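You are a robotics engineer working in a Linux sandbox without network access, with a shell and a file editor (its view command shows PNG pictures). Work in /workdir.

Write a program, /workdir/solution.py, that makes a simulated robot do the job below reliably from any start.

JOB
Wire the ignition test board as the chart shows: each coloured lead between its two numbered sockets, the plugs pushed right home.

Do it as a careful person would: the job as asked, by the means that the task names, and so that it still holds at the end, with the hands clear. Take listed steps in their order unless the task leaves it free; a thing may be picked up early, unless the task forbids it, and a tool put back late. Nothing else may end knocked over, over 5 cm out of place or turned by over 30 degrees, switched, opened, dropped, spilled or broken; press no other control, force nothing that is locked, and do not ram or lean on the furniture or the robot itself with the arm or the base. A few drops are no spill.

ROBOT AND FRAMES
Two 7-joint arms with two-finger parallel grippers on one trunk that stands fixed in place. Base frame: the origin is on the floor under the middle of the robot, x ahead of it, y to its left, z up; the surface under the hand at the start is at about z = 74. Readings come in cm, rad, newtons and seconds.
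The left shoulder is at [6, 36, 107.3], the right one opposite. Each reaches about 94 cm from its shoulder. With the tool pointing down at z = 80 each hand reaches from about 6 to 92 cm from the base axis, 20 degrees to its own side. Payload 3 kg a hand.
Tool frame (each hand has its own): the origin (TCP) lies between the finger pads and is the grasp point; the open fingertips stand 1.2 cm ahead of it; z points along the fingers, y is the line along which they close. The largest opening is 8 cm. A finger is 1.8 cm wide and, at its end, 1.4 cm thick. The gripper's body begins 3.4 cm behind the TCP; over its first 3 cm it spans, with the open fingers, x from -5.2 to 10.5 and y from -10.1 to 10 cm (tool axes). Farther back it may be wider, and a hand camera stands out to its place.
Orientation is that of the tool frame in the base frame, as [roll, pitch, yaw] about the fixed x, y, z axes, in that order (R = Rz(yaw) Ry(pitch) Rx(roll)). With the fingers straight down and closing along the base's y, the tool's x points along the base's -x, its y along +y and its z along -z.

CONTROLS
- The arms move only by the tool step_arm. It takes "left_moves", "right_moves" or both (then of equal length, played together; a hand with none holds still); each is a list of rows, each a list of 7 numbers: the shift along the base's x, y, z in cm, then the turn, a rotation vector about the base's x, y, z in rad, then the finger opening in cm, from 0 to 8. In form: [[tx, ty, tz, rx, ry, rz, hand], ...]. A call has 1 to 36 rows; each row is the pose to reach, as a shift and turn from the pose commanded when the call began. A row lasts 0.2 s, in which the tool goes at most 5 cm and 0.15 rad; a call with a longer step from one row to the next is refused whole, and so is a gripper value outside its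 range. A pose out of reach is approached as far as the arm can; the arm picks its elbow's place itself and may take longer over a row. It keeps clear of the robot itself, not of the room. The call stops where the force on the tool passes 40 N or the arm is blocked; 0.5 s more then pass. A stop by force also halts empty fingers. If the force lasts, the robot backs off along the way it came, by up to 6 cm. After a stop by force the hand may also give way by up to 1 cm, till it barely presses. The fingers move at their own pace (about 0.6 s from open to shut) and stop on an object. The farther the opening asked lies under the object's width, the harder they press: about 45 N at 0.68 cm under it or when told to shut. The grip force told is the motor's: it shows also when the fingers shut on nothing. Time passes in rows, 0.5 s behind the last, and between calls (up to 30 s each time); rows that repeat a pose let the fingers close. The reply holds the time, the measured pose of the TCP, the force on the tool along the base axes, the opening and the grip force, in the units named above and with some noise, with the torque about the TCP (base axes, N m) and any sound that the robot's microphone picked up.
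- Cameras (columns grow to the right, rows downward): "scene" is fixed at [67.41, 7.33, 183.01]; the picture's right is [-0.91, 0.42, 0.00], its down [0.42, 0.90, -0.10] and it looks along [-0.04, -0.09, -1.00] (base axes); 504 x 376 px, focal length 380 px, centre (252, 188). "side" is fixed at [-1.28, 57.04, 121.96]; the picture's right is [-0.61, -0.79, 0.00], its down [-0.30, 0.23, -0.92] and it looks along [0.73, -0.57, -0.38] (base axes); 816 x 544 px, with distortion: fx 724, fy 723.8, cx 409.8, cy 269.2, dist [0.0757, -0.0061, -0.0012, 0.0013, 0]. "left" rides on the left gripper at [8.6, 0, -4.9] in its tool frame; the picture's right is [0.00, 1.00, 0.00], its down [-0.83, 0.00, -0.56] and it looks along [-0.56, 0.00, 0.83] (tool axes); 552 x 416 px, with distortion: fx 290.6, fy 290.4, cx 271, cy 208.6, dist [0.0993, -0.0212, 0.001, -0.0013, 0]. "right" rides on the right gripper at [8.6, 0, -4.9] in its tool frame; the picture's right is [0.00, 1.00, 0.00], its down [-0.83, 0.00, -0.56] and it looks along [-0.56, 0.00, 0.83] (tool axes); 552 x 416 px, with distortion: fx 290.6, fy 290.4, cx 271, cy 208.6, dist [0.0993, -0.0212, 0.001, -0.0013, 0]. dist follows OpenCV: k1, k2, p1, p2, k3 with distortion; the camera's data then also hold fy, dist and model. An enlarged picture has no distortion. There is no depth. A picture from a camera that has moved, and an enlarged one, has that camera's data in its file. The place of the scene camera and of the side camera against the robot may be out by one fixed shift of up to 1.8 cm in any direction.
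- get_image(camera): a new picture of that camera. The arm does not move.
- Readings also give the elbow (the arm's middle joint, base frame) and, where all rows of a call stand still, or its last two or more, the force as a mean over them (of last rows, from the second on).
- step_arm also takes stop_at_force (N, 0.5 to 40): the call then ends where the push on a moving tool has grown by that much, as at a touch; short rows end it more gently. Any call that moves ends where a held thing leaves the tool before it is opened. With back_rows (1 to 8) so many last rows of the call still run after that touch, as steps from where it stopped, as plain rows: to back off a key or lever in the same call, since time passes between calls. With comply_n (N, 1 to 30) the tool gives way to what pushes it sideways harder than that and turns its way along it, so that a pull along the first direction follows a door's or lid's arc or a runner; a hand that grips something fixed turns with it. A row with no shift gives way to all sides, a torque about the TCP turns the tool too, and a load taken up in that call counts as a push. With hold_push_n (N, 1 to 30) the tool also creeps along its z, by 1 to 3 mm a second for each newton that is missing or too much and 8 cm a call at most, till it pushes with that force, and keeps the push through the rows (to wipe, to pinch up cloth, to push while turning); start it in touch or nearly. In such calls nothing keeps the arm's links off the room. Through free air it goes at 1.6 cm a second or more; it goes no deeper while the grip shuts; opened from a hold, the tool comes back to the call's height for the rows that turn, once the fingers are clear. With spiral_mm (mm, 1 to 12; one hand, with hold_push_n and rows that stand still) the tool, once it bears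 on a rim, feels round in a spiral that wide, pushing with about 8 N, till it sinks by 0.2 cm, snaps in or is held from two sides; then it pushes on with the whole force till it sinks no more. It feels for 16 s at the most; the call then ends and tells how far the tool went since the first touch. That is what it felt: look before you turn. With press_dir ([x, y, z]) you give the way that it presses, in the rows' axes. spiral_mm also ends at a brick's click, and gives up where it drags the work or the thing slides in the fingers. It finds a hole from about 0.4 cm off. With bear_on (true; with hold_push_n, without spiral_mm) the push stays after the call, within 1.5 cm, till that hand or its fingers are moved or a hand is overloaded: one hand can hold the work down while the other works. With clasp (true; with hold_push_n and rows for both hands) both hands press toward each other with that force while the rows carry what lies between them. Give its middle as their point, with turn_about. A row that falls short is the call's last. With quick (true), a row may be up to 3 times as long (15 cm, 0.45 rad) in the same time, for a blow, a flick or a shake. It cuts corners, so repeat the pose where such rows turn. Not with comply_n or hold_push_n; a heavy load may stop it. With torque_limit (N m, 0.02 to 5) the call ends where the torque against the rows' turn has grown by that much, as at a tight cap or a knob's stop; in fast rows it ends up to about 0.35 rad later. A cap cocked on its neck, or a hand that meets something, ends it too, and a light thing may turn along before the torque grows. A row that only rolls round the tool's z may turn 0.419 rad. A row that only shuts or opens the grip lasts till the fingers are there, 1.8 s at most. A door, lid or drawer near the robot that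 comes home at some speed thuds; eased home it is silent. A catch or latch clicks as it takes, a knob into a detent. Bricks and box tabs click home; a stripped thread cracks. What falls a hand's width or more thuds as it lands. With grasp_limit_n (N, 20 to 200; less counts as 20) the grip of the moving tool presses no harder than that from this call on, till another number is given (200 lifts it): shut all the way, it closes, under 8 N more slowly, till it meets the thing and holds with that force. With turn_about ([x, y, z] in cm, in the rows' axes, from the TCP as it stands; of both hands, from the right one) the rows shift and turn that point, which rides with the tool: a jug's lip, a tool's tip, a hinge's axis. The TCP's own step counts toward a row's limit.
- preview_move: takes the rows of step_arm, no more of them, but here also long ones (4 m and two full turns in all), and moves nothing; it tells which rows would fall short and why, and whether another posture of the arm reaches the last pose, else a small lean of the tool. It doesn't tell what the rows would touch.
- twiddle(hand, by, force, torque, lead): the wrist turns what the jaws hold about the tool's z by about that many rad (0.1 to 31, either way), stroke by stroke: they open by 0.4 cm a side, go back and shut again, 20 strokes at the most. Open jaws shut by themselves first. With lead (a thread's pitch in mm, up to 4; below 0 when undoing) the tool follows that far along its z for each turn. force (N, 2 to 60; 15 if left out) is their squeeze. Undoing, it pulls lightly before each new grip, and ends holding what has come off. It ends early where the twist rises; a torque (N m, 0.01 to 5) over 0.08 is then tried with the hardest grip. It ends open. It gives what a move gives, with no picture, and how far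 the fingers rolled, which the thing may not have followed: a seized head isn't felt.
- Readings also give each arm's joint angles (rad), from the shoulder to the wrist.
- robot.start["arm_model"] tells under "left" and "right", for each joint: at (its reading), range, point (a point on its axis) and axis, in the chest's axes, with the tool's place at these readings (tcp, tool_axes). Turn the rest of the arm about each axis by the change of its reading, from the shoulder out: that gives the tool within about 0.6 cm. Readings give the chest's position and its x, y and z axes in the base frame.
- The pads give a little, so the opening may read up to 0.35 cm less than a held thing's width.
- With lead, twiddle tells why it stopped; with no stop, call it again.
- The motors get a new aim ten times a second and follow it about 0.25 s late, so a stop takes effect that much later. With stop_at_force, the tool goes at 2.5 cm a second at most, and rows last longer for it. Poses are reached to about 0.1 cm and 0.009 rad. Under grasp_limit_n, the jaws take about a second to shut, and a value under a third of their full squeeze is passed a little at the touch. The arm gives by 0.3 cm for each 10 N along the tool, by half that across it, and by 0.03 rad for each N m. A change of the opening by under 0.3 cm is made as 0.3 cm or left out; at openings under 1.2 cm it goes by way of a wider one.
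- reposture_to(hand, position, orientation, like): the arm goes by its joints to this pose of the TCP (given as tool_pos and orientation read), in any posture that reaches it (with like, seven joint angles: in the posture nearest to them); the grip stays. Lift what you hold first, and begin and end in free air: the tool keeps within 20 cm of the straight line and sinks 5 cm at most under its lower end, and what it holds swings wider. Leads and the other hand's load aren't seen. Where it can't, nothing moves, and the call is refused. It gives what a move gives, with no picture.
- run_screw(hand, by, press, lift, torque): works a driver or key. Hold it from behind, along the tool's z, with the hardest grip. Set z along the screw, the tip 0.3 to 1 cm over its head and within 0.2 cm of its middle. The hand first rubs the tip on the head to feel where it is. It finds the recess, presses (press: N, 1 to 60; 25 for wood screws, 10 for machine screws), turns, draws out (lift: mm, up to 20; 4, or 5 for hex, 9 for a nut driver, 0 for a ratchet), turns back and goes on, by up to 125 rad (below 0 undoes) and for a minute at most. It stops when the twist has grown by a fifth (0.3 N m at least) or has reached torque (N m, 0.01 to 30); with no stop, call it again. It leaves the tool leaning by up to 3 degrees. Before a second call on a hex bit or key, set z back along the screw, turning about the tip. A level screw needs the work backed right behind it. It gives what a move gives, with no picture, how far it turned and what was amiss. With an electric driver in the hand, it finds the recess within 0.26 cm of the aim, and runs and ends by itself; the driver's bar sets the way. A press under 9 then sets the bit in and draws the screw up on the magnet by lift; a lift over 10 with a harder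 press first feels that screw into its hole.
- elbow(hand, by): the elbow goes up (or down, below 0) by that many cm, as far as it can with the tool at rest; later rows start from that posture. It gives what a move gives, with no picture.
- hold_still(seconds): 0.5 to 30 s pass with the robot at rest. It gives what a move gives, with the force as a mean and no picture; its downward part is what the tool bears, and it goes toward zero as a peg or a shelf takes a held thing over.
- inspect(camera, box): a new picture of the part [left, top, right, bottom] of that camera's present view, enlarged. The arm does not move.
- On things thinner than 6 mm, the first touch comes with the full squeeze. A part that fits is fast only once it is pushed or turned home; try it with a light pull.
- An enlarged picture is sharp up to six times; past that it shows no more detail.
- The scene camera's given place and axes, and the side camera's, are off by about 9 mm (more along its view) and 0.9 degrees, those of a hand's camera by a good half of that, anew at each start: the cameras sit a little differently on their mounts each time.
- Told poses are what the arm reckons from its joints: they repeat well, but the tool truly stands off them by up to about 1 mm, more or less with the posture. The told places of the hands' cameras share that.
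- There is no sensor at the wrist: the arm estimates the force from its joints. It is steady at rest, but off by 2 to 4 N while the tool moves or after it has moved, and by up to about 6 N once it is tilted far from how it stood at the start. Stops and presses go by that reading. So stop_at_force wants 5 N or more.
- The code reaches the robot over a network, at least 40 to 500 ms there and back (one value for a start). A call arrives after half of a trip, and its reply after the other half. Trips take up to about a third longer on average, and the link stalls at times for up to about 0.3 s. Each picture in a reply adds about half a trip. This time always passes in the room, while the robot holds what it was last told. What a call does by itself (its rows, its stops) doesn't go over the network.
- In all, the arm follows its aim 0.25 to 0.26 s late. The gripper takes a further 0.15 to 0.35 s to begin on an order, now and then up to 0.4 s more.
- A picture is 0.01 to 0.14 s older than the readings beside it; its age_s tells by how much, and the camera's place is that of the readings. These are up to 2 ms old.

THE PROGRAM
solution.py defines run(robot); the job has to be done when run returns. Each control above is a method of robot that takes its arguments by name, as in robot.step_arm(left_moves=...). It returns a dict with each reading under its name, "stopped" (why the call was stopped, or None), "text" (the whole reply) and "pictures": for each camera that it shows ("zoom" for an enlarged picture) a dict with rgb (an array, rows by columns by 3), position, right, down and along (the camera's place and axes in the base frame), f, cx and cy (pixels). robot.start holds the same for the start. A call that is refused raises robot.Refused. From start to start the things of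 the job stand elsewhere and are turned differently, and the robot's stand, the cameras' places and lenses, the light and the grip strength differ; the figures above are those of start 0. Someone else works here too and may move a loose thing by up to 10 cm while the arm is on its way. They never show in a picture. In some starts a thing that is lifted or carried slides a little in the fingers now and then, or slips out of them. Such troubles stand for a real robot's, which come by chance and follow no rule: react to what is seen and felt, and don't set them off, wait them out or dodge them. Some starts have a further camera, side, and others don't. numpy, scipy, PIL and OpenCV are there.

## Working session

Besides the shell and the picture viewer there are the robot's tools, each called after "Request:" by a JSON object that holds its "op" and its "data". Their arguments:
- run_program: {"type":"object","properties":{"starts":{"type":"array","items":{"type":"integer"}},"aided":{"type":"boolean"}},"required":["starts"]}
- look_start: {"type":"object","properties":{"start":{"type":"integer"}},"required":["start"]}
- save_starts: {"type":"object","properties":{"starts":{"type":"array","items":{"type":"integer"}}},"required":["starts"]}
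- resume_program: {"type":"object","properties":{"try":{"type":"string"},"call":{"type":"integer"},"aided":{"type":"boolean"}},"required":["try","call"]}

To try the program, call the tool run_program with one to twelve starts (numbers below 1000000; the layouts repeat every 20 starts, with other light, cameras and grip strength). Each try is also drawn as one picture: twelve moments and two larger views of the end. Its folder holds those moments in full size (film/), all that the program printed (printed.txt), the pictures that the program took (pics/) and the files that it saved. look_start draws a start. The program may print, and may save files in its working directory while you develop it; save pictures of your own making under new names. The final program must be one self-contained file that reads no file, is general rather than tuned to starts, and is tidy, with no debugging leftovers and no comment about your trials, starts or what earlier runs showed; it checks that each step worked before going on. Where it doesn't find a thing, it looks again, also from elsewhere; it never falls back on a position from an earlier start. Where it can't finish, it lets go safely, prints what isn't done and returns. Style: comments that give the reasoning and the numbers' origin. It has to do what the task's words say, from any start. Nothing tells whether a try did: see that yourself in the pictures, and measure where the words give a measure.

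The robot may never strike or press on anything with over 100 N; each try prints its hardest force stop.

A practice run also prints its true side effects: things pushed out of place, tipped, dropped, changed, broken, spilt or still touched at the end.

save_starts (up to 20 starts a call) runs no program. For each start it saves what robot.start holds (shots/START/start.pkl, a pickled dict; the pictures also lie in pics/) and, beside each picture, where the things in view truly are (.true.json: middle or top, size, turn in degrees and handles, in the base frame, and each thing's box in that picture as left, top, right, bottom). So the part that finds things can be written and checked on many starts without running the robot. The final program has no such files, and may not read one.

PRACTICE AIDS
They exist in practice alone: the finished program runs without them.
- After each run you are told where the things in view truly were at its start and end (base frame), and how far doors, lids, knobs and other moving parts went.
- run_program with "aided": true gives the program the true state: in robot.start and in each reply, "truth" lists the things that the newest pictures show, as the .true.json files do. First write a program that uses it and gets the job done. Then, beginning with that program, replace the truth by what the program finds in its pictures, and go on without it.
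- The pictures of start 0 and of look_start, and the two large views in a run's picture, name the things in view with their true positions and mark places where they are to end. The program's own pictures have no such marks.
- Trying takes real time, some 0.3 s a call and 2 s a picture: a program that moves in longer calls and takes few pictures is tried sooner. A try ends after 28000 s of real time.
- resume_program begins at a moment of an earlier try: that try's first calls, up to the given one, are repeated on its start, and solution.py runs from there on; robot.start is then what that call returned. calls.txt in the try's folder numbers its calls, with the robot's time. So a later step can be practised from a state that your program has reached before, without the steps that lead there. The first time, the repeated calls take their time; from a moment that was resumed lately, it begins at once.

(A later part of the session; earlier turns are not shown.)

```bash
cd /workdir && cat src/b_survey.py src/c_chart.py src/d_room.py
```

```text
# ---------------------------------------------------------------- the board

# The board's make, measured in pictures. Its frame has the origin in the mouth of
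# socket 9, x toward the chart and y to the left.
SOCKETS = {1: (8, 16.2), 2: (8, 12.8), 3: (8, 9.4), 4: (9.8, -1.7), 5: (8, -13.2),
           6: (0, 14.5), 7: (0, 11.1), 8: (0, 3.4), 9: (0, 0), 10: (0, -3.4),
           11: (0, -6.8), 12: (0, -13.2)}
HOLES = np.array([(*xy, 0.0) for xy in SOCKETS.values()])
SOCKET_HEIGHT = 4.0                         # above the bench
PLATE = ((-3.0, -18.4), (17.8, 18.8))       # low and high corner
BLOCK = ((-2.7, -1.7), (1.3, 1.7))          # the cream block round each hole


def rough_board(view, bench_z):
    """The board's frame to about a centimetre, from the pattern of cream blocks."""
    step = 0.4
    xs, ys = np.arange(15, 90, step), np.arange(-55, 55, step)
    plan = view.sample(view.grey(), grid(xs, ys, bench_z + SOCKET_HEIGHT))
    plan = np.nan_to_num(plan, nan=np.nanmedian(plan))
    reach = np.arange(-24, 24, step)
    middle = np.array([4.0, 0.0, 0.0])
    best = (0.0, None)
    for yaw in range(-45, 46, 3):
        local = (grid(reach, reach) @ turn("z", yaw) + middle)[..., :2]
        plate = np.all((local > PLATE[0]) & (local < (12, PLATE[1][1])), axis=-1)
        beside = local[..., None, :] - HOLES[:, :2]
        cream = np.all((beside > BLOCK[0]) & (beside < BLOCK[1]), axis=-1).any(axis=-1)
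        pattern = ((cream - cream[plate].mean()) * plate).astype(np.float32)
        # Normalised by the picture's spread over the plate alone.
        total, mean, square = (cv2.filter2D(image, -1, kernel) for image, kernel in (
            (plan, pattern), (plan, plate / plate.sum()), (plan * plan, plate / plate.sum())))
        match = total / np.sqrt(np.maximum(square - mean * mean, 100)
                                * plate.sum() * np.sum(pattern ** 2))
        i, j = np.unravel_index(match.argmax(), match.shape)
        if match[i, j] > best[0]:
            best = (match[i, j], Frame.placing(middle, (xs[i], ys[j], bench_z + SOCKET_HEIGHT),
                                               turn("z", yaw)))
    note("rough", best[0])
    return best[1] if best[0] > 0.45 else None


def spot_contrast(plan, step, radius):
    """How much darker a full disc is than the whole ring round it, from 0 to 1.

    Strokes of print are too thin to fill the disc, or they cross the ring.
    """
    plan = np.nan_to_num(plan, nan=0.0)
    inside = cv2.dilate(plan, disc(0.45 * radius / step))
    ring = cv2.erode(plan, disc(2.0 * radius / step, 1.6 * radius / step))
    return np.maximum(ring - inside, 0) / np.maximum(ring, 30)


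def hole_middle(view, guess, search):
    """Middle of the socket hole near `guess`, in that level plane, or None."""
    step = 0.025
    reach = np.arange(-search - 0.7, search + 0.7, step)
    points = guess + grid(reach, reach)
    plan = view.sample(view.grey(), points)
    contrast = spot_contrast(cv2.GaussianBlur(plan, (0, 0), 1), step, 0.33)
    away = np.linalg.norm(points - guess, axis=-1)
    contrast[away > search] = 0
    if contrast.max() < 0.15:
        return None
    middle = points[contrast > 0.7 * contrast.max()].mean(axis=0)
    for _ in range(3):
        away = np.linalg.norm(points - middle, axis=-1)
        cream = np.nanmedian(plan[(away > 0.5) & (away < 0.65)])
        inside = np.nanmedian(plan[away < 0.2])
        # Saturating early keeps glints on the metal rim from pulling the middle aside.
        dark = np.nan_to_num(np.clip(2 * (cream - plan) / (cream - inside) - 0.4, 0, 1))
        dark *= away < 0.5
        if not dark.any():
            return None
        middle = np.average(points.reshape(-1, 3), axis=0, weights=dark.ravel())
    return middle


def see_holes(view, board):
    """(socket index, pixel) of the holes in a picture, the board being known roughly."""
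    step, search = 0.06, 2.5
    xs, ys = np.arange(-4, 14, step), np.arange(-18, 21, step)
    plan = view.sample(view.grey(), board.to_base(grid(xs, ys)))
    contrast = cv2.dilate(spot_contrast(plan, step, 0.33), disc(0.4 / step))
    # One shift has to explain all the holes, so that none is taken for its neighbour.
    n = int(search / step)
    cells = np.round((HOLES[:, :2] - (xs[0], ys[0])) / step).astype(int)
    votes = sum(contrast[i - n:i + n + 1, j - n:j + n + 1] for i, j in cells)
    votes = cv2.GaussianBlur(votes, (0, 0), 0.2 / step)
    shift = (np.array(np.unravel_index(votes.argmax(), votes.shape)) - n) * step
    middles = [hole_middle(view, board.to_base(hole + (*shift, 0)), 0.7) for hole in HOLES]
    return [(index, view.project(middle)) for index, middle in enumerate(middles)
            if middle is not None]


def adjust(board, sightings, hands):
    """Fits the board's frame and both camera mounts to all sightings of the holes."""
    def unpack(x):
        for hand, error in zip(hands, x[4:].reshape(-1, 6)):
            hand.mount_error = error.copy()
        return Frame(x[:3], turn("z", x[3]))

    def misses(x):
        holes = unpack(x).to_base(HOLES)
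        parts = []
        for view, seen in sightings:
            view.correct(view.hand.mount_error)
            indices, pixels = zip(*seen)
            parts.append((view.project(holes[list(indices)]) - pixels).ravel())
        # The task gives the mounts' error as about 0.5 cm and 0.5 degrees.
        prior = x[4:] / np.tile([0.5] * 3 + [0.009] * 3, len(hands))
        return np.concatenate(parts + [0.3 * prior])

    first = np.concatenate([board.origin, [heading(board.axes[:, 0])]]
                           + [hand.mount_error for hand in hands])
    fit = least_squares(misses, first, loss="soft_l1", f_scale=0.5, x_scale="jac")
    return unpack(fit.x), np.sqrt(np.mean(np.minimum(fit.fun ** 2, 4)))


# Tool place over the board (x, y toward the hand's own side, z), yaw and lean of the
# pictures that calibrate a camera. Only wide turns about two axes tell the mount's
# offset from the board's place.
CALIBRATION_POSES = [((4, 0, 20), 0, -28), ((3, 7, 13), 0, 10), ((5, -3, 14), 55, 0),
                     ((5, 4, 16), -60, -10), ((6, 12, 14), -105, 0)]


def survey_board(hands):
    """Finds the board, and calibrates both hand cameras on its holes."""
    bench_z = 74.0  # as the task states; the fit below refines it
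    board = None
    for y, lean in ((0, -10), (15, -20), (-15, -20), (0, 5)):
        hands[0].move(Frame((36, y, 108), tool_axes(0, lean)), opening=8)
        board = rough_board(hands[0].look(), bench_z)
        if board is not None:
            break
    if board is None:
        raise Trouble("the board is not to be seen")

    views = []
    for nudge in (0, 3):
        for hand in hands:
            for (x, y, z), yaw, lean in CALIBRATION_POSES:
                pose = Frame(board.to_base((x, (y + nudge) * hand.side, z + nudge)),
                             tool_axes(yaw * hand.side, lean))
                hand.move(pose, pose)
                views.append(hand.look())
            hand.move(hand.home())
        # A mount that is far out hides some holes at first; each fit brings more in.
        for _ in range(3):
            for view in views:
                view.correct(view.hand.mount_error)
            sightings = [(view, see_holes(view, board)) for view in views]
            sightings = [(view, seen) for view, seen in sightings if len(seen) >= 3]
            if sightings:
                board, error = adjust(board, sightings, hands)
        counts = [sum(len(seen) for view, seen in sightings if view.hand is hand)
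                  for hand in hands]
        note("board", board.origin, heading(board.axes[:, 0]), counts, error, [hand.mount_error for hand in hands])
        if min(counts) >= 30 and error < 0.8:  # pixels; the arm's own error makes up to 0.5
            for hand in hands:
                cream = np.vstack([view.sample(view.rgb, board.to_base(HOLES + (0.8, 0.8, 0)))
                                   for view in views if view.hand is hand])
                # The darker ones, since a camera may be at its limit on the brightest.
                hand.cream = np.nanpercentile(cream, 25, axis=0)
            return board
    raise Trouble("the board's sockets could not be made out")

# ---------------------------------------------------------------- the chart

# The chart's frame has the origin in the middle of its foot, x up the sheet and y to
# the left. Its diagram is a plan of the board with a dot for each socket. The sizes
# are measured in pictures.
CHART_SIZE = (30.0, 42.0)
CHART_LEAN = 18
WALL_BEHIND_CHART = 11.2    # the chart stands against the wall
DOTS = HOLES * (0.915, 1, 0) + (13.8, -0.37, 0)
AROUND = level(np.arange(0, 360, 45))


def chart_frame(x, y, yaw, bench_z):
    return Frame((x, y, bench_z), turn("z", yaw) @ turn("y", CHART_LEAN - 90))


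def dot_contrast(view, grey, places, axes):
    """How much darker than the paper round them dots at these places are, from 0 to 1."""
    inside, ring = (view.sample(grey, places[..., None, :] + radius * AROUND[1::2] @ axes.T)
                    for radius in (0.27, 0.85))  # slantwise, where no line leaves a dot
    return np.nan_to_num(np.clip(1 - inside.mean(axis=-1) / ring.min(axis=-1), 0, 1))


def find_chart(view, board):
    """The chart's frame, from the pattern of its dots, or None."""
    grey = cv2.GaussianBlur(view.grey(), (0, 0), 1)
    bench_z = board.origin[2] - SOCKET_HEIGHT

    def score(trials):
        values = np.zeros(len(trials))
        for yaw in np.unique(trials[:, 2]):
            these = trials[:, 2] == yaw
            chart = chart_frame(0, 0, yaw, bench_z)
            places = chart.to_base(DOTS) + (trials[these] * (1, 1, 0))[:, None]
            values[these] = dot_contrast(view, grey, places, chart.axes).mean(axis=1)
        return values

    behind = board.to_base((22, 0, 0))  # the search covers 7 cm round this, and 10 degrees
    best, value = climb(score, (*behind[:2], 0), (0.35, 0.35, 0.5), 3, reach=20)
    note("chart", best - (*behind[:2], 0), value)
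    return chart_frame(*best, bench_z) if value > 0.35 else None


def line_colours(view, chart, dot_place):
    """How well each lead colour fits the line that leaves a dot of the diagram."""
    reach = np.arange(-1.2, 1.2, 0.04)
    patch = dot_place + grid(reach, reach)
    plan = np.nan_to_num(view.sample(view.grey(), chart.to_base(patch)), nan=255)
    round_dark = cv2.filter2D(plan, -1, disc(0.48 / 0.04).astype(np.float32))
    middle = patch.reshape(-1, 3)[round_dark.argmin()]
    paper = np.median(view.sample(view.rgb, chart.to_base(middle + 0.85 * AROUND[1::2])), axis=0)
    # Cuts across the four ways out, on both sides of the outline of the dot's box.
    # A dot's radius is 0.5 cm, and a line is 0.3 cm wide inside its casing.
    ways, across = AROUND[::2, None], np.roll(AROUND[::2], 1, axis=0)[:, None]
    cuts = np.stack([view.sample(view.rgb, chart.to_base(
        middle + ways * np.array([[0.65], [1.0]]) + across * offset))
        for offset in np.arange(-7, 8) * 0.05]) / paper
    hues, light = hue_maps(cuts)
    core = light[6:9].mean(axis=0)
    casing = np.maximum(light[:6].min(axis=0), light[9:].min(axis=0))
    fits = {colour: hues[colour][6:9].mean(axis=0) for colour in HUES}
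    plain = 1 - np.max(list(fits.values()), axis=0)
    fits["white"] = plain * ramp(core - casing, 0.05, 0.25) * ramp(core, -0.6, -0.3)
    fits["black"] = plain * ramp(-core, 0.4, 0.8)
    return np.nan_to_num([fits[colour].min(axis=1).max() for colour in COLOURS])


def read_chart(hands, board):
    """The chart's frame, and the two sockets of each colour."""
    for hand, x, z, lean in ((hands[0], 3, 22, 42), (hands[1], 2, 22, 42), (hands[1], 5, 20, 45)):
        pose = Frame(board.to_base((x, 0, z)), tool_axes(0, lean))
        hand.move(pose, pose)
        chart = find_chart(hand.look(), board)
        fits = np.zeros((len(DOTS), len(COLOURS)))
        if chart is not None:
            for half in (DOTS[:, 1] > 1, DOTS[:, 1] <= 1):
                view = hand.zoom(chart.to_base((DOTS[half].min(0) + DOTS[half].max(0)) / 2), 17)
                fits[half] = [line_colours(view, chart, place) for place in DOTS[half]]
        hand.move(hand.home())
        # Each colour has two ends and each socket takes one.
        dots, ends = linear_sum_assignment(np.repeat(fits, 2, axis=1), maximize=True)
        note("fits", fits[dots, ends // 2].round(2), np.sort(fits, axis=1)[:, -2].round(2))
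        if fits[dots, ends // 2].min() > 0.4:
            numbers = np.array(list(SOCKETS))
            return chart, {colour: [int(number) for number in numbers[ends // 2 == k]]
                           for k, colour in enumerate(COLOURS)}
    raise Trouble("the chart could not be read")

# ---------------------------------------------------------------- what is in the way

# The board's parts in its frame, measured in pictures: low corner, high corner, round?
BOARD_PARTS = [((*PLATE[0], -4), (*PLATE[1], -2.1), False),
               ((9.5, 8.8, -4), (17.5, 16.8, 0), True),         # stator
               ((1.5, 9.6, -4), (4.8, 16, 0), False),           # heat sink
               ((1.7, -5.8, -4), (6, 2.4, 0), False),           # ignition unit
               ((11.5, -6, -4), (17, 4, 1.2), False),           # coil
               ((9.6, -17.3, -4), (17.8, -9.1, 2.2), True),     # lamp
               ((2.2, -14.6, -4), (4.4, -11.8, 0.9), False)]    # button, with 0.5 cm to spare
BOARD_PARTS += [(hole + (*BLOCK[0], -4), hole + (*BLOCK[1], 0), False) for hole in HOLES]
BENCH_DEPTH, BENCH_HALF_WIDTH = 38.0, 50.5      # from the wall, and from the chart's middle
NEAREST_X = 39.0                                # nearer, a raised arm folds up too tightly
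SILL_DEPTH, SILL_HEIGHT = 10.0, 44.0            # the window sill over the bench


@functools.cache
def hand_shape(opening):
    """Balls (x, y, z, radius in the tool frame) that outline the gripper and wrist."""
    def sheet(xs, ys, z, radius=0.0):
        return [(x, y, z, radius) for x in xs for y in ys]

    balls = []
    for side in (-1, 1):
        for z, half, thick in ((1.2, 0.9, 1.5), (0.2, 0.9, 1.5), (-0.8, 1.0, 1.6), (-2.2, 1.2, 2.6)):
            balls += sheet((-half, 0, half), side * (opening / 2 + np.linspace(0, thick, 3)), z)
    for z in (-3.4, -6.0, -9.0):
        balls += sheet((-2, -1, 0, 1, 2), np.linspace(-10.2, 10.2, 21), z)
    for z in (-4.5, -8.4):
        balls += sheet((-5.2, -4), (-2.5, -1.2, 0, 1.2, 2.5), z)
    balls += [(9.3, 0, -6.3, 2.3)] + [(0, 0, z, 6.0) for z in (-14, -19, -24)]
    return np.array(balls)


# A plug that is home: who put it there, and where that hand saw the hole.
Seat = collections.namedtuple("Seat", "hand colour hole")


class Bench:
    """Where the board, the chart and the wall are, and which sockets are filled."""

    def __init__(self, board, chart):
        self.board, self.chart, self.z = board, chart, board.origin[2] - SOCKET_HEIGHT
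        self.wall = chart.origin[0] + WALL_BEHIND_CHART
        # High up, the hand has to stay out from under the sill; it spans 11.5 cm from its middle.
        self.farthest_x = self.wall - SILL_DEPTH - 12
        self.seated = {}    # socket: Seat
        room = Frame((self.wall, chart.origin[1], self.z), np.eye(3))
        half = CHART_SIZE[1] / 2
        self.solids = [(board, *part) for part in BOARD_PARTS] + [
            (chart, (0, -half, -20), (CHART_SIZE[0], half, 0.3), False),
            (room, (0, -200, 0), (50, 200, 200), False),
            (room, (-SILL_DEPTH, -200, SILL_HEIGHT), (50, 200, 200), False)]

    def hole(self, socket):
        return self.board.to_base((*SOCKETS[socket], 0))

    def distance(self, points):
        """From each point to the nearest fixed thing or seated plug, but for the bench top."""
        # A seated plug has a body and a boot; the cord above them gives way.
        plugs = [(Frame(self.hole(socket), np.eye(3)), (-r, -r, 0), (r, r, top), True)
                 for socket in self.seated for r, top in ((0.6, 2.7), (0.3, 3.5))]
        nearest = np.inf
        for frame, low, high, is_round in self.solids + plugs:
            half = np.subtract(high, low) / 2
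            offset = abs(frame.to_local(points) - low - half)
            if is_round:
                offset[..., 0], offset[..., 1] = np.hypot(offset[..., 0], offset[..., 1]), 0
            outside = offset - half
            nearest = np.minimum(nearest, np.linalg.norm(np.maximum(outside, 0), axis=-1)
                                 + np.minimum(outside.max(axis=-1), 0))
        return nearest

    def clearance(self, poses, opening):
        """The least room round the hand in any of these poses."""
        balls = hand_shape(opening)
        return (self.distance(np.array([pose.to_base(balls[:, :3]) for pose in poses]))
                - balls[:, 3]).min()

    def is_bare(self, points):
        """Which points are over the bench top and beside everything that stands on it."""
        return ((self.distance(points) > 0.3) & (points[..., 0] > self.wall - BENCH_DEPTH)
                & (abs(points[..., 1] - self.chart.origin[1]) < BENCH_HALF_WIDTH))

    def beside(self, side, x, y, height):
        """A place on one side of the board: from socket 9 ahead and outward, over the bench."""
        return np.array([self.board.origin[0] + x, self.board.origin[1] + side * y, self.z + height])

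    def way_down(self, pose):
        """Poses from free air down to a pose on the bench."""
        x = pose.origin[0]
        shift = np.clip(x, NEAREST_X, self.farthest_x) - x
        return [pose.shifted((shift, 0, 16)), pose.shifted((shift, 0, 10)),
                pose.shifted((0.3 * shift, 0, 7)), pose.shifted((0, 0, 3.5)), pose]
```

```bash
cd /workdir && cat src/e_find.py src/f_pick.py
```

```text
# ---------------------------------------------------------------- finding the leads

# A plug, measured in pictures. Lengths along its axis count from the body's middle.
BODY_RADIUS, BODY_HALF, PIN_RADIUS, PIN_LENGTH = 0.6, 1.3, 0.275, 0.95
TIP = BODY_HALF + PIN_LENGTH
CORD_RADIUS = 0.2


def outline_pairs(gap):
    """Points just inside and just outside a plug's outline, and each pair's weight.

    A point is (along the axis, sideways, onward in the picture, share of the bulge
    that an end shows when seen aslant).
    """
    pairs = []
    for side in (-1, 1):
        pairs += [((t, side * (BODY_RADIUS - gap), 0, 0), (t, side * (BODY_RADIUS + gap), 0, 0), 1)
                  for t in (-1.1, -0.55, 0, 0.55, 1.1)]
        pairs += [((BODY_HALF, side * 0.4, -gap, 0.45), (BODY_HALF, side * 0.4, gap, 0.45), 2.5),
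                  ((-BODY_HALF, side * 0.45, gap, -0.3),
                   (-BODY_HALF, side * 0.58, -gap - 0.1, -0.3), 1.5),
                  ((-1.9, 0, 0, 0), (-2.1, side * (0.4 + gap), 0, 0), 1)]     # the boot
    pairs.append(((-2.7, 0, 0, 0), (TIP + 0.6, 0, 0, 0), 3))    # cord behind, none ahead
    return [np.array(column, float) for column in zip(*pairs)]


def outline_match(view, colour, centres, axes, gap):
    """How well plugs at these places fit the patches of that colour, up to 1; NaN if hidden."""
    ray = unit(centres - view.camera.origin)
    facing = dot(ray, axes)[:, None]
    onward = unit(axes - facing * ray)
    basis = np.stack([axes, unit(np.cross(axes, ray)), onward, abs(facing) * onward], axis=1)
    inner, outer, weights = outline_pairs(gap)
    inside, outside = (view.sample(view.tints[colour], centres[:, None] + points @ basis)
                       for points in (inner, outer))
    shown = np.isfinite(inside - outside) @ weights
    return np.where(shown > 0.75 * weights.sum(),
                    np.nan_to_num(inside - outside) @ weights / np.maximum(shown, 1), np.nan)


def agreed(matches):
    """Mean over the views; one that does not show the place counts as a fair match."""
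    return np.nan_to_num(matches, nan=0.6).mean(axis=0) * np.isfinite(matches).any(axis=0)


class Plug:
    """A loose plug on the bench, fitted to several pictures.

    Its `state` is x, y, the heading of the pin, how far the pin dips (the cord may
    hold the boot up) and how far it is off the wood (it may lie on a cord).
    """

    def __init__(self, bench, views, colour, state, steps):
        def place(states):
            x, y, yaw, dip, lift = states.T
            dip = np.radians(dip)
            z = bench.z + BODY_RADIUS * np.cos(dip) + BODY_HALF * abs(np.sin(dip)) + lift
            return (np.stack([x, y, z], axis=-1),
                    level(yaw) * np.cos(dip)[:, None] - UP * np.sin(dip)[:, None])

        def matches(states, gap):
            return np.array([outline_match(view, colour, *place(states), gap) for view in views])

        def score(states, gap):  # lying flat is likeliest
            return (agreed(matches(states, gap)) - 0.002 * abs(states[:, 3])
                    - 0.12 * abs(states[:, 4]) + np.minimum(states[:, 4], 0))

        state, _ = climb(lambda states: score(states, 0.25), state, steps, 1)
        self.state, _ = climb(lambda states: score(states, 0.14), state, np.divide(steps, 2), 3, 1)
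        self.matches = matches(self.state[None], 0.22)[:, 0]
        self.match = agreed(self.matches)
        self.centre, self.axis = (value[0] for value in place(self.state[None]))


def scan(hand, bench, again=False):
    """Two pictures from above of the bench on the hand's side of the board."""
    views = []
    for x, y, height in ((12, 31, 22), (7, 20, 21)) if again else ((7, 32, 19), (12, 25, 18)):
        pose = Frame(bench.beside(hand.side, x, y, height), tool_axes(-90 * hand.side, -28))
        hand.travel(pose, pose)
        if not views:
            hand.grip(8)    # only here, so that anything caught in the fingers falls on bare wood
            hand.raise_elbow()
        views.append(hand.look())
    return views


def bench_plan(bench, views, colour, height, step):
    """Points of a level plane over the bench, and how much all views show the colour there."""
    points = grid(np.arange(bench.wall - BENCH_DEPTH, bench.wall, step),
                  bench.chart.origin[1] + views[0].hand.side * np.arange(0, BENCH_HALF_WIDTH, step),
                  bench.z + height)
    seen = np.nan_to_num(np.fmin.reduce([view.sample(view.tints[colour], points) for view in views]))
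    seen[seen > 0] *= bench.is_bare(points[seen > 0])
    return points, seen


def find_plugs(bench, views, colour):
    """The plugs of that colour that lie on the bench, the surest first."""
    step = 0.15
    points, seen = bench_plan(bench, views, colour, BODY_RADIUS, step)
    kernel = disc(BODY_RADIUS / step)
    thick = cv2.filter2D(seen, -1, kernel / kernel.sum())   # a cord fills 0.4 of the disc
    offsets = np.array(list(itertools.product(*[np.arange(-3, 4) * 0.3] * 2, range(0, 360, 15))))
    plugs = []
    for _ in range(8):
        if thick.max() < 0.45:
            break
        spot = points.reshape(-1, 3)[thick.argmax()]
        thick[np.linalg.norm(points - spot, axis=-1) < 1.3] = 0
        centres = spot + offsets * (1, 1, 0)
        match = agreed([outline_match(view, colour, centres, level(offsets[:, 2]), 0.3)
                        for view in views])
        if match.max() > 0.3:
            best = match.argmax()
            plugs.append(Plug(bench, views, colour, (*centres[best, :2], offsets[best, 2], 0, 0),
                              (0.16, 0.16, 6, 12, 0.25)))
    found = []
    for plug in sorted(plugs, key=lambda plug: -plug.match):
        # A stretch of cord matches up to 0.64, a plug in one view 0.77 and in both over 0.85.
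        if (plug.match > 0.66 and np.nanmin(plug.matches) > 0.3
                and all(np.linalg.norm(plug.centre - other.centre) > 1.1 for other in found)):
            found.append(plug)
    note("plugs", colour, [(p.state.round(2), p.matches.round(2)) for p in found], [float(p.match.round(2)) for p in plugs], true_plugs(colour))
    return found


def find_cord(bench, views, colour, plugs):
    """Places where that colour's cord lies, each with its heading and its way to a plug.

    Shadows and other dark cords can look black, so only what joins a plug counts.
    With no plug in sight, the distance from the board stands in for that way.
    """
    points, seen = bench_plan(bench, views, colour, CORD_RADIUS, 0.2)
    places = points[seen > 0.5][::2]
    if not len(places):
        return []
    yaws = np.arange(0, 180, 15)
    line = places[:, None, None] + level(yaws)[:, None] * np.array([[-0.9], [0], [0.9]])
    across = 0.55 * level(yaws + 90)[:, None]
    ridges = []
    for view in views:
        middle, left, right = (view.sample(view.tints[colour], line + k * across) for k in (0, 1, -1))
        ridges.append((middle - np.maximum(left, right)).mean(axis=-1))
    ridges = agreed(ridges)
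    sure = ridges.max(axis=1) > 0.5
    places, yaws = places[sure], yaws[ridges[sure].argmax(axis=1)]
    ways = abs(places[:, 1] - bench.board.origin[1]) - 25
    if plugs:
        nodes = np.vstack([plug.centre - 3 * plug.axis for plug in plugs] + [places])
        gaps = cdist(nodes, nodes)
        for bridge in (1.6, 5.0):   # the longer one is for a cord that rises off the wood
            ways = dijkstra(gaps * (gaps < bridge), indices=range(len(plugs)),
                            min_only=True)[len(plugs):]
            if np.any(np.isfinite(ways) & (ways > 5)):
                break
    return [found for found in zip(places, yaws, ways) if np.isfinite(found[2])]

# ---------------------------------------------------------------- picking up

ROOM = 0.5          # cm that the hand keeps from fixed things
HANGING = 44.0      # cm over the bench; the far plug hangs 39 cm under the one that is held


def holds_plug(hand):
    return 0.9 < hand.width < 1.3   # the body reads 1.1, the pin 0.43 and the cord 0.22


def clutter(bench, views, pose, opening, inner):
    """How much is seen on the wood where the fingers land and close, from 0 to 1.

    The strip within `inner` of the middle belongs to what is to be gripped.
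    """
    across = np.arange(inner, opening / 2 + 1.7, 0.15)
    patch = grid(np.arange(-0.9, 1, 0.3), np.concatenate([across, -across]))
    points = patch @ turn("z", yaw_and_lean(pose)[0]).T + (*pose.origin[:2], bench.z + 0.3)
    # What hangs in the air covers different spots in different views, and drops out.
    wood = np.max(np.nan_to_num([view.sample(view.tints["wood"], points) for view in views]), axis=0)
    return 1 - wood.mean()


def plug_grasp(hand, bench, views, plug, spare):
    """Cost, pose and opening of the best grasp from above that has room to spare, or None.

    The camera is on the cord's side, so that the other hand can get at the pin. The
    fingers may come down askew: closing, they swing the plug into line.
    """
    options = []
    reach = hand.reach(plug.centre)
    for skew in (0, 10, -10, 20, -20, 30, -30, 40, -40):
        opening = 2.3 + 0.03 * abs(skew)
        # The tips stop 0.25 cm over the wood, whose height is sure to 0.15 cm, and so still
        # reach well below the plug's axis.
        middle = plug.centre - 0.15 * plug.axis
        pose = Frame((*middle[:2], bench.z + FINGERTIP + 0.25), tool_axes(plug.state[2] + skew))
        room = bench.clearance(bench.way_down(pose), opening)
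        if room > spare and reach > NEAREST_REACH and hand.wrist_turn(pose) < 148:
            cost = (clutter(bench, views, pose, opening, 0.9 + 0.012 * abs(skew))
                    + abs(skew) / 250 + (skew / 70) ** 4
                    + 0.05 * max(0, 2 - room) + 0.02 * max(0, 38 - reach))
            options.append((cost, pose, opening))
    return min(options, key=lambda option: option[0], default=None)


def cord_beside(bench, view, plug, colour, opening):
    """Whether another lead's cord lies where the pads would pinch it against the plug."""
    for other in set(COLOURS) - {colour}:
        inner = 0.8 if other == "black" else BODY_RADIUS    # the plug's shadow is black too
        across = np.arange(inner, opening / 2 + 0.3, 0.1)
        strips = grid(np.arange(-0.9, 1, 0.15), np.concatenate([across, -across]))
        points = strips @ turn("z", plug.state[2]).T + (*plug.centre[:2], bench.z + CORD_RADIUS)
        if np.nan_to_num(view.sample(view.tints[other], points)).mean(axis=0).max() > 0.55:
            return True
    return False


def reach_down(hand, bench, pose, opening):
    """Brings the open fingers to just above a pose on the bench."""
    way = bench.way_down(pose)
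    hand.travel(*way[:-1], way[-2], opening=opening)


def gets_down(hand, bench, pose):
    """The last bit down; False if the fingers land on something thicker than a cord."""
    hand.move(pose.shifted(1.6 * UP))
    hand.feel(pose, force=10, step=0.3)
    return hand.pose.origin[2] < bench.z + FINGERTIP + BODY_RADIUS


def make_room(hand, bench, views, pose):
    """Shoves aside what lies under a finger: comes down farther along, slides in and opens."""
    along = level(yaw_and_lean(pose)[0])
    starts = [pose.shifted(shift * along) for shift in (3, -3, 4.5, -4.5)]
    for start in sorted(starts, key=lambda start: clutter(bench, views, start, hand.opening, 0.9)):
        hand.move(Frame((*hand.pose.origin[:2], pose.origin[2] + 2), pose.axes))
        if bench.clearance([start], hand.opening) > ROOM and gets_down(hand, bench, start):
            hand.feel(pose, force=10, step=0.3)
            # What is shoved needs a plug's width of room itself.
            hand.grip(max(wide for wide in (0, 1.5, 3) if not wide or bench.clearance(
                [hand.pose], hand.opening + wide + 4 * BODY_RADIUS) > 0) + hand.opening)
            return


def close_at(hand, bench, views, pose, on_wood=False):
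    """Brings the fingers down to the pose, or on till they touch the wood, and shuts them."""
    if not gets_down(hand, bench, pose):
        make_room(hand, bench, views, pose)
        raise Trouble("something was under the fingers")
    if on_wood:
        hand.feel(pose.shifted(-0.6 * UP), force=8, step=0.1)
    hand.grip(0)
    if hand.reading["stopped"]:     # they caught on the wood, and that halts them
        hand.move(hand.pose.shifted(0.1 * UP))
        hand.grip(0)


def pick_plug(hand, bench, views, colour, plug):
    """Lifts a plug off the bench; returns the place of its tip in the tool frame."""
    _, pose, opening = plug_grasp(hand, bench, views, plug, ROOM)
    reach_down(hand, bench, pose, opening + 1.5)
    # The close look sharpens the fit, and shows whether the plug is still there.
    views = views + [hand.look()]
    plug = Plug(bench, views, colour, plug.state, (0.1, 0.1, 3, 8, 0.15))
    note("close", plug.state, plug.matches, plug.centre, true_plugs(colour))
    grasp = plug_grasp(hand, bench, views, plug, ROOM / 2)
    if not plug.matches[-1] > 0.5 or grasp is None:
        raise Trouble(f"the {colour} plug is not where it was seen")
    cost, pose, opening = grasp
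    if cord_beside(bench, views[-1], plug, colour, opening):
        pose.origin[2] = bench.z + FINGERTIP + 2 * CORD_RADIUS  # the tips pass over it
    hand.travel(pose.shifted(3.5 * UP), opening=opening)
    close_at(hand, bench, views, pose)
    note("picked", cost, hand.width, hand.pose.origin, hand.force)
    if not holds_plug(hand):
        raise Trouble(f"the fingers missed the {colour} plug")
    hand.travel(*bench.way_down(pose)[-2:0:-1], speed=CARRY)
    return np.array([-TIP - 0.15, 0, pose.origin[2] - bench.z - BODY_RADIUS])


def cord_grasp(hand, bench, views, colour, plugs):
    """Pose and opening for taking a loose lead by its cord, or None."""
    options = []
    for place, yaw, from_plug in find_cord(bench, views, colour, plugs)[::2]:
        # A cord has no front and back, and bends into line. Leaning gets nearer the wall.
        for skew, lean in itertools.product((0, 20, -20, 40, -40, 55, -55), (0, 10, 18)):
            # For each degree of lean, the pad's lower corner goes 0.012 cm down and 0.02 cm back.
            way = wrap(2 * (yaw + skew)) / 2
            pose = Frame(place + (1.25 + 0.012 * lean) * UP + 0.02 * lean * level(way),
                         tool_axes(way, lean))
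            # Held in the middle (18 cm from the boots), the lead would land plug on plug.
            cost = (skew / 30) ** 2 + (lean / 7) ** 2 + max(3 - from_plug, 0, from_plug - 13)
            options.append((cost, pose, 3.0 + (skew / 35) ** 2))
    best = (np.inf, None)
    for cost, pose, opening in sorted(options, key=lambda option: option[0]):
        if cost > best[0]:
            break
        if (bench.clearance([pose], opening) > ROOM
                and bench.clearance(bench.way_down(pose), opening) > ROOM):
            cost += 25 * clutter(bench, views, pose, opening, opening / 2 - 0.4)
            best = min(best, (cost, (pose, opening)), key=lambda option: option[0])
    note("cord grasp", best[0], best[1] and (bench.wall - best[1][0].origin[0], best[1][1]))
    return best[1]


def lay_out(hand, bench, views, colour, plugs):
    """Takes a lead that lies badly by its cord and lays it out in the open."""
    grasp = cord_grasp(hand, bench, views, colour, plugs)
    if grasp is None:
        raise Trouble(f"the {colour} lead cannot be got at")
    pose, opening = grasp
    reach_down(hand, bench, pose, opening)
    close_at(hand, bench, views, pose, on_wood=True)    # a cord is too thin for anything less
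    note("cord", pose.origin, yaw_and_lean(pose), hand.pose.origin[2], hand.width, hand.force)
    if not 0.1 < hand.width < 0.6:
        raise Trouble(f"the fingers missed the {colour} cord")
    # Half a lead is 23 cm long. Once a plug touches, the hand comes down on an arc, so
    # that the plug falls over with its pin toward the board. Let go any lower, the cord
    # would spring up and hook itself over a pad.
    high, *arc = (Frame(bench.beside(hand.side, 10, y, height), tool_axes(0))
                  for y, height in ((28, 27), (28, 23), (34, 18), (40, 10), (43, 6)))
    hand.travel(*bench.way_down(pose)[-2::-1], high, *[high] * 4, speed=CARRY)
    hand.move(*arc, speed=1.5)
    hand.grip(3.0)
    hand.move(hand.pose.shifted(16 * UP))


def landing_place(hand, bench, views, colour):
    """Where a lead's far plug can wait, away from the board and the edges, and how littered it is."""
    # After it has landed, the plug is dragged up to 13 cm toward the board's front.
    track = grid(np.arange(-4, 4.1, 0.25), np.arange(-13, 4.1, 0.25)) @ np.array(
        [(1, 0, 0), (0.2, hand.side, 0), UP])

    def cost(x):
        points = bench.beside(hand.side, x, 42, 0.3) + track
        free = [view.sample(view.tints["wood"] + view.tints[colour], points) for view in views]
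        return 1 - np.minimum(np.nan_to_num(np.fmax.reduce(free), nan=1), 1).mean() + 0.008 * abs(x - 11)

    x = min(np.arange(6, 14.1, 0.5), key=cost)
    note("landing", x, cost(x))
    return bench.beside(hand.side, x, 42, 0), cost(x)


def land_far_end(hand, bench, landing, over):
    """Trails the hanging far plug onto `landing` on the way to the pose `over`.

    The cord arches out of the fingers and hangs 4 cm from them, on the side away from
    the camera. Drawn out straight, it has no slack that could roll the plug about.
    """
    yaw, lean = yaw_and_lean(over)
    # Facing the robot, the hand would have to be under the sill; it turns on its way down.
    yaw = np.clip(wrap(yaw, hand.easiest_yaw(over.origin)), -90, 90)
    high = Frame(landing - 4 * level(yaw) + HANGING * UP, tool_axes(yaw, lean))
    high.origin[0] = min(high.origin[0], bench.farthest_x)
    pause = [high] * 10     # lets the swing die
    hand.travel(hand.upright((hand.pose.origin + high.origin) / 2), *pause, speed=2.0)
    if not holds_plug(hand):
        raise Trouble("the plug slipped out")
    hand.travel(over, speed=1.5)
```

```bash
cd /workdir && cat src/g_turn.py src/h_insert.py
```

```text
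# ---------------------------------------------------------------- turning the plug

# A plug comes off the bench crosswise in the fingers, and the hand is too bulky to
# push it in that way. So the other hand holds it by the pin while the first takes it
# again from behind. The two pairs of pads close at right angles to each other, which
# puts the plug in line with the fingers however it lay or slid before.
SLANT = 12          # degrees toward the camera, so that the body does not hide the pin
TIP_AHEAD = turn("y", SLANT) @ (0, 0, 2.7) + (0, 0, 0.25)


def waiting_pose(helper, bench):
    """The helper's fingers point across the bench and close vertically."""
    axes = tool_axes(90 * helper.side, -90) @ turn("z", 90 * helper.side)
    return Frame((46, bench.beside(helper.side, 0, 34, 0)[1], bench.z + 30), axes)


def meeting_place(hand, bench, anchor):
    """Where the pin's tip is handed over: just beside the board, over the bench's middle.

    A lead that is not plugged in yet hangs free, as slack would push its far end away.
    """
    if anchor is None:
        place = bench.beside(hand.side, 12, 20, HANGING)
    else:
        place = bench.beside(hand.side, 9, min(20, (anchor - bench.board.origin)[1] * hand.side + 13), 22)
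    # The helper's wrist is 21 cm behind its fingers and reaches 69 cm with ease.
    _, y, z = place - (0, 21 * hand.side, 0) - hand.other.shoulder
    reach = SHOULDER[0] + np.sqrt(max(69 ** 2 - y * y - z * z, 34 ** 2))
    place[0] = min(place[0], reach, bench.farthest_x - 0.5)
    return place


def over_the_cords(pose, helper, bench):
    """A pose a little back along the helper's fingers, and high enough to cross the board."""
    return pose.shifted((0, 5 * helper.side, max(0, bench.z + 29 - pose.origin[2])))


def withdraw(helper, bench):
    """The helper lets go, backs off along its fingers, and waits."""
    waiting = waiting_pose(helper, bench)
    if helper.distance_to(waiting) > 1:
        helper.grip(3.6)
        back = helper.pose.shifted((0, 3 * helper.side, 0))
        helper.move(back, over_the_cords(back, helper, bench), waiting)


def take_pin(helper, tip, inward):
    """The helper grips the pin, and tells where its tip really is.

    The width shows if the fingers came too far or not far enough.
    """
    axes = helper.pose.axes
    shift = 0.0
    for _ in range(4):
        # This leaves the fingertips 0.15 cm short of the body.
        pose = Frame(tip + (shift + 0.45) * inward, axes)
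        helper.move(pose, pose, opening=3.6, speed=1.5)
        width = helper.grip(0)
        note("pin", width, helper.force, helper.other.force, helper.other.width)
        if 0.33 < width < 0.6:
            return tip + shift * inward
        helper.grip(3.6)
        shift += 0.35 if width >= 0.6 else -0.5
        if shift < -0.55:   # any nearer, and the hands would meet
            break
    raise Trouble("the other hand did not get the pin")


def turn_plug(hand, bench, held_tip, anchor):
    """Takes the plug again so that it points along the fingers."""
    helper, side = hand.other, hand.side
    tip, inward = meeting_place(hand, bench, anchor), np.array([0.0, -side, 0.0])
    offering = Frame.placing(held_tip, tip, tool_axes(-90 * side))
    rise = hand.pose.shifted((offering.origin - hand.pose.origin) * (1, 0, 0.6))
    hand.travel(rise, offering, offering, speed=CARRY)
    hand.raise_elbow()
    near = Frame(tip + 3.5 * inward, waiting_pose(helper, bench).axes)
    helper.raise_elbow()
    helper.move(over_the_cords(near, helper, bench), near, opening=3.6)
    if not holds_plug(hand):
        raise Trouble("the plug slipped out")
    helper.zoom(tip - 2 * inward, 7); note("meet", tip, true_plugs(COLOUR))
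    tip = take_pin(helper, tip, inward)
    hand.grip(3.0)
    # Up and out, half a roll to bring the camera on top, and in from behind.
    out = tip - 6 * inward + 5 * UP
    behind = Frame.placing(TIP_AHEAD, tip, tool_axes(90 * side, SLANT - 90))
    hand.move(offering.shifted(2.5 * UP),
              *[Frame(out, tool_axes(-90 * side, 45) @ turn("z", -roll * side))
                for roll in (0, 90, 180)], opening=5.0)
    hand.move(Frame(tip - 3.4 * inward + 0.6 * UP, tool_axes(90 * side, -60)), behind, behind)
    hand.grip(0)
    note("regripped", hand.width, hand.force, helper.force, hand.distance_to(behind))
    withdraw(helper, bench)
    if not holds_plug(hand):
        raise Trouble("the plug could not be taken from behind")

# ---------------------------------------------------------------- plugging in

ASIDE = 0.8     # cm beside the hole where the pin first touches down


def standing_outline():
    """Points on the outline of a plug's front end, with the outward normal and a weight.

    A point is (along the axis from the tip, sideways, toward the camera) and a normal
    is (sideways, down the plug). The pin's flat end has a radius of 0.15 cm.
    """
    points = [((length, radius * np.sin(a), radius * np.cos(a)), (0.5 * np.sin(a), np.cos(a)), 1.2)
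              for length, radius, count in ((0, 0.15, 7), (PIN_LENGTH, BODY_RADIUS - 0.03, 11))
              for a in np.radians(np.linspace(-65, 65, count))]
    for side in (-1, 1):
        points += [((0.055, side * 0.21, 0.05), (side, 1), 2)]
        points += [((t, side * PIN_RADIUS, 0), (side, 0), 1) for t in (0.25, 0.35, 0.45, 0.55)]
        points += [((t, side * BODY_RADIUS, 0), (side, 0), 1) for t in (1.15, 1.3, 1.45, 1.6)]
    places, normals, weights = (np.array(column, float) for column in zip(*points))
    return places, unit(normals), weights


class StandingPlug:
    """Fits the outline of a held plug to the edges in a close picture of a socket block."""

    def __init__(self, view, near):
        self.view, self.near = view, near
        self.image = np.log(cv2.GaussianBlur(view.rgb, (0, 0), 1.5) + 20)
        self.toward = level(heading(view.camera.origin - near))
        self.sideways = np.cross(UP, self.toward)
        self.down = np.cross(self.sideways, unit(view.camera.origin - near))

    def score(self, tips, tilts, gap, body_only=False):
        """Edge strength along the outline, from 0 to 1; a tilt leans it from the camera."""
        places, normals, weights = standing_outline()
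        weights = weights * (places[:, 0] >= PIN_LENGTH * body_only)
        cos, sin = (f(np.radians(tilts))[:, None] for f in (np.cos, np.sin))
        basis = np.stack([cos * UP - sin * self.toward, self.sideways + 0 * cos,
                          cos * self.toward + sin * UP], axis=1)
        points = tips[:, None] + places @ basis
        across = gap * normals @ np.array([self.sideways, self.down])
        outside, inside = (self.view.sample(self.image, points + k * across) for k in (1, -1))
        step = np.linalg.norm(np.nan_to_num(outside - inside), axis=-1)
        return step / (step + 0.25) @ weights / weights.sum()

    def on_block(self):
        """Tip, tilt and score of a plug that stands on the block, where its height is known."""
        def tips(trials):
            return self.near + trials[..., :2] @ np.array([self.toward, self.sideways])

        def score(trials, gap):
            return self.score(tips(trials), trials[:, 2], gap) - 0.002 * abs(trials[:, 2])

        best, _ = climb(lambda trials: score(trials, 0.035), (0, 0, 0), (0.09, 0.03, 2.5), 1, 14)
        best, value = climb(lambda trials: score(trials, 0.02), best, (0.04, 0.015, 1.5), 3)
        return tips(best), best[2], value

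    def depth_in_hole(self):
        """How deep the pin is in the hole at `near`, from where the body's rim is seen."""
        def score(trials):
            return self.score(self.near + trials @ np.array([-UP, self.sideways]),
                              np.zeros(len(trials)), 0.025, body_only=True)

        best, value = climb(score, (0.5, 0), (0.03, 0.006), 2, reach=21)
        return best[0], value


def way_off(hand, pose):
    """Poses that take the open fingers off a seated plug.

    Its cord bends away from the camera and may lie over a pad, where a straight lift
    would hook it. So the fingers back out toward the camera's side.
    """
    back = -level(yaw_and_lean(pose)[0])
    return [hand.eased(pose.shifted(out * back + up * UP))
            for out, up in ((1.3, 0.8), (2.6, 2.5), (3.2, 12))]


def stances(hand, bench, socket, lean, tip, far_end):
    """The poses from which the hand can fill a socket and see its hole, the best first.

    In each, the pin stands on the block beside the hole, clear of the printed number.
    """
    hole, options = bench.hole(socket), []
    for yaw in range(-180, 180, 10):
        axes = tool_axes(yaw, lean)
        home = Frame.placing(tip, hole - PIN_LENGTH * UP, axes)
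        if hand.wrist_turn(home) > 128:     # the lean takes up the rest of its range
            continue
        way = way_off(hand, home)
        room_home = bench.clearance([home, *way], 1.9)
        # The cord leaves on the side away from the camera. Outward keeps it off the other
        # sockets, and more than a quarter turn to its far end winds it round a finger.
        cost = (abs(wrap(yaw - 35 * hand.side)) / 90
                + max(0, abs(wrap(yaw - heading(far_end - hole))) - 80) / 60
                + 2 * max(0, hand.cramp(home) - 0.5) + 2 * max(map(hand.cramp, way)))
        # Beyond the hole is second best, as the pin then stands close to it in the picture.
        for aside, worse in ((axes[:, 1], 0), (-axes[:, 1], 0), (level(yaw), 1.5)):
            onto_number = max(0, -aside @ bench.board.axes[:, 0])
            if onto_number < 0.4 and room_home > 0.15:
                beside = Frame.placing(tip, hole + ASIDE * aside, axes)
                sight = np.linspace(hole, beside.to_base(CAMERA), 20)[3:]
                room = min(room_home, bench.clearance([beside], 1.2), bench.distance(sight).min())
                if room > 0.15:
                    options.append((cost + worse - min(room, 0.9) + 0.3 * onto_number, yaw, beside))
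    options.sort(key=lambda option: option[0])
    note("yaws", socket, lean, [(float(round(c, 2)), y) for c, y, _ in options[:4]], len(options))
    if not options:
        raise Trouble(f"there is no room at socket {socket} with the plug held like this")
    return [(yaw, beside) for _, yaw, beside in options]


def close_view(hand, hole):
    return hand.zoom(hole + 0.7 * UP, 4.0)


def body_colour(view, tip):
    """The colour of the plug in the fingers, from the side that faces the camera."""
    toward = level(heading(view.camera.origin - tip))
    patch = tip + 0.5 * toward + grid(np.linspace(-0.3, 0.3, 7), np.linspace(1.2, 2.0, 7)) @ np.array(
        [np.cross(UP, toward), UP, UP])
    hues, light = hue_maps(np.nanmedian(view.sample(view.rgb, patch), axis=(0, 1)) / view.hand.cream)
    note("body", {k: round(float(v), 2) for k, v in hues.items() if v > 0}, light)
    best = max(HUES, key=hues.get)
    return best if hues[best] > 0.5 else "white" if light > -1.4 else "black"


def push_home(hand, hole, mouth):
    """Pushes the pin in from the pose that has it in the hole's mouth; True if it is home."""
    tip, (yaw, lean) = mouth.to_local(hole), yaw_and_lean(mouth)
    rocks = [7, -7] if lean <= SLANT + 1 else [-7, 7]
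    axes, regripped = mouth.axes, False
    while True:
        # A plug snaps in at under 21 N.
        hand.feel(Frame(hand.pose.origin - 2.5 * UP, axes), force=33 if regripped else 25, step=0.25)
        snapped, travel = hand.heard("snap"), (hole - hand.pose.to_base(tip))[2]
        depth, score = StandingPlug(close_view(hand, hole), hole).depth_in_hole()
        note("push", snapped, travel, hand.pose.origin - mouth.origin, depth, score, hand.force, hand.width, true_plugs(COLOUR))
        if travel > 0.75 and (snapped or depth > PIN_LENGTH - 0.08 and score > 0.5):
            return True
        if min(travel, depth) > 0.65 and not regripped:     # deep enough to stand by itself
            # It is askew or has slid in the fingers; a new grip cures both.
            hand.grip(1.7)
            again = Frame.placing(TIP_AHEAD, hole - depth * UP, axes)
            again.origin[:2] = hand.pose.origin[:2]
            hand.move(again, again)
            hand.grip(0)
            tip, regripped = again.to_local(hole - depth * UP), True
        elif travel > 0.3 and rocks:    # a pin that is 5 degrees askew jams half way
            axes = tool_axes(yaw, lean + rocks.pop(0))
            hand.feel(Frame.placing(hand.pose.to_local(hole), hole, axes), force=20)
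        else:
            return False


def leave_plug(hand):
    """Lets go of a seated plug; False if something tugged at the fingers on the way out."""
    hand.grip(1.9)
    *low, top = way_off(hand, hand.pose)
    caught = hand.feel(*low, force=8)   # a plug takes 8 N or more to pull out
    for opening in (3.0, 4.5):
        if not hand.feel(top, force=6):
            break
        caught = True
        if hand.pose.origin[2] > low[-1].origin[2] - 0.5:   # over the neighbours by now
            hand.grip(opening)
    hand.move(top, top.shifted(4 * UP), speed=1.5)
    if caught: note("CAUGHT", top.origin)
    return not caught


def take_seated(hand, pose):
    """Shuts the fingers on a seated plug, coming in the way they leave; True if they have it."""
    *low, top = way_off(hand, pose)
    hand.travel(top.shifted(5 * UP), top, opening=2.0)
    if not hand.feel(*low[::-1], pose, force=12):
        hand.grip(0)
    note("retaken", hand.width, hand.pose.origin - pose.origin, hand.force)
    return holds_plug(hand)


def leave_home(hand):
    """Lets go of a seated plug, and pushes it again if a tug may have lifted it."""
    home = hand.pose
    if not leave_plug(hand) and not hand.heard_pop:
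        if take_seated(hand, home):
            hand.feel(home.shifted(-2 * UP), force=25, step=0.25)
        leave_plug(hand)


def touch_down(hand, beside, way):
    """Goes that way with the plug, and on till its pin stands on the block."""
    hand.travel(*way, beside.shifted(1.2 * UP), beside.shifted(1.2 * UP), speed=CARRY)
    if not holds_plug(hand):
        raise Trouble("the plug slipped out")
    if not hand.feel(beside.shifted(-1.2 * UP), force=6, step=0.2):
        raise Trouble("the pin did not meet the block")


def find_hole(hand, hole, aim, search):
    """Pushes at the pose `aim`, and with `search` round it too; True once the plug is home."""
    # A hole takes a pin that is 0.2 cm off. Unseen, a pin is up to 0.35 cm off lengthwise
    # of the pads and half that across.
    offsets = [(0, 0), (0.3, 0), (-0.3, 0), (0, 0.25), (0, -0.25)][:5 if search else 1]
    for offset in offsets:
        mouth = aim.shifted(turn("z", yaw_and_lean(aim)[0]) @ (*offset, 0))
        hand.move(mouth.shifted(0.4 * UP), mouth.shifted(0.4 * UP))
        hand.settle(mouth.shifted(0.4 * UP))
        if push_home(hand, hole, mouth):
            return True
        hand.move(mouth.shifted(0.6 * UP), speed=0.5)
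    return False


def insert(hand, bench, socket, colour, far_end, hanging):
    """Feels for the block, looks how the pin stands to the hole, and pushes it home.

    `far_end` is where the lead's other plug is, or where it is to land if it is `hanging`.
    """
    hole, lean, tip = bench.hole(socket), SLANT, TIP_AHEAD
    failed, wrong_colour = [], 0    # the headings from which it did not work
    for attempt in range(6):
        yaw, beside = min(stances(hand, bench, socket, lean, tip, far_end),
                          key=lambda stance: sum(abs(stance[0] - other) < 25 for other in failed))
        way = [hand.eased(beside.shifted(height * UP)) for height in (13, 6)]
        if attempt == 0 and hanging:
            land_far_end(hand, bench, far_end, way.pop(0))
        elif attempt == 0:
            way.insert(0, hand.upright((hand.pose.origin + way[0].origin) / 2))
        elif hand.distance_to(beside) > 3:
            way = [hand.eased(hand.pose.shifted(height * UP)) for height in (5, 12)] + way
        else:
            way = []
        try:
            touch_down(hand, beside, way)
        except OutOfReach:
            note("REACH", yaw)
            failed.append(yaw)
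            continue
        touching, view = hand.pose, close_view(hand, hole)
        expected = touching.to_base(tip)
        near = np.array([*expected[:2], hole[2]])
        place, tilt, score = StandingPlug(view, near).on_block()
        seen = hole_middle(view, hole, 0.5)
        note("tip", None if seen is None else seen - hole, (place - expected) @ turn("z", yaw), expected[2] - hole[2], tilt, score, hand.width, true_plugs(COLOUR))
        hand.move(touching.shifted(0.45 * UP))
        # A good fit scores over 0.55. A touch far too high is on a cord or another plug.
        hidden, by_feel = score < 0.48, len(failed) >= 2
        if expected[2] - hole[2] > 0.9 or (hidden or seen is None) and not by_feel:
            failed.append(yaw)
            continue
        if hidden:
            place = near
        elif body_colour(view, place) != colour:
            wrong_colour += 1   # once, it may be another cord that crosses in front
            if wrong_colour > 1:
                raise Trouble(f"the plug in the hand is not {colour}")
            failed.append(yaw)
            continue
        elif abs(tilt) > 3:     # more would jam the pin half way
            tip, lean = touching.to_local(place), lean + tilt
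            if not -15 < lean < 25:
                raise Trouble("the plug has turned too far in the fingers")
            continue
        seen = hole if hidden or seen is None else seen
        if find_hole(hand, seen, Frame(touching.origin + seen - place, beside.axes), by_feel):
            bench.seated[socket] = Seat(hand, colour, seen)
            leave_home(hand)
            return
        failed.append(yaw)
    raise Trouble(f"the pin did not go into socket {socket}")


def unplug(hand, bench, socket, landing, attempt):
    """Draws a seated plug out and lifts its lead till that hangs free."""
    seat = bench.seated.pop(socket)
    try:
        options = stances(hand, bench, socket, SLANT, TIP_AHEAD, landing)
    finally:
        bench.seated[socket] = seat
    _, beside = options[3 * attempt % len(options)]     # a cord may bar one way in
    pose = Frame.placing(TIP_AHEAD, seat.hole - PIN_LENGTH * UP, beside.axes)
    if take_seated(hand, pose) and not hand.feel(pose.shifted(2 * UP), force=28, step=0.25):
        del bench.seated[socket]
        hand.heard_pop = False
        hand.move(*[hand.eased(pose.shifted(height * UP)) for height in (6, HANGING - 2)], speed=2.0)
        return
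    hand.heard_pop = True   # it may have been out already, so the sockets want a look
    if holds_plug(hand):
        hand.feel(pose.shifted(-2 * UP), force=25, step=0.25)
    leave_plug(hand)
    raise Trouble(f"the plug in socket {socket} could not be drawn out")


def check_sockets(hands, bench):
    """Looks at the board from above, and forgets the plugs that are no longer in."""
    views = []
    for hand in hands:
        for x, y in ((7, 32), (9, 14), (7, 5)):
            pose = Frame(bench.beside(hand.side, x, y, 25), tool_axes(-90 * hand.side, -20))
            hand.travel(pose, pose)
            if y > 20:
                hand.grip(8)    # anything caught in the fingers falls on bare wood
            else:
                views.append(hand.zoom(bench.beside(hand.side, 4, y - 3, SOCKET_HEIGHT), 26))
        hand.travel(hand.home())
        hand.heard_pop = False
    for socket, seat in list(bench.seated.items()):
        hole, hue_seen, hole_seen = bench.hole(socket), [], False
        for view in views:
            body = view.sample(view.rgb, np.linspace(hole + 0.5 * UP, hole + 2.3 * UP, 7))
            if seat.colour in HUES and np.isfinite(body).all():
                hue_seen.append(hue_maps(body / view.hand.cream)[0][seat.colour].mean() > 0.3)
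            middle = hole_middle(view, hole, 0.4)
            # A shaded plug can pass for a hole, but the ring round it is under half as bright
            # as the blocks, and that of a hole over two thirds.
            hole_seen |= middle is not None and view.sample(
                view.rgb, middle + 0.6 * AROUND).mean(axis=1).min() > 0.6 * view.hand.cream.mean()
        if hole_seen or hue_seen and not any(hue_seen):
            print(f"The {seat.colour} plug has come out of socket {socket}.")
            del bench.seated[socket]
    note("checked", sorted(bench.seated))
```

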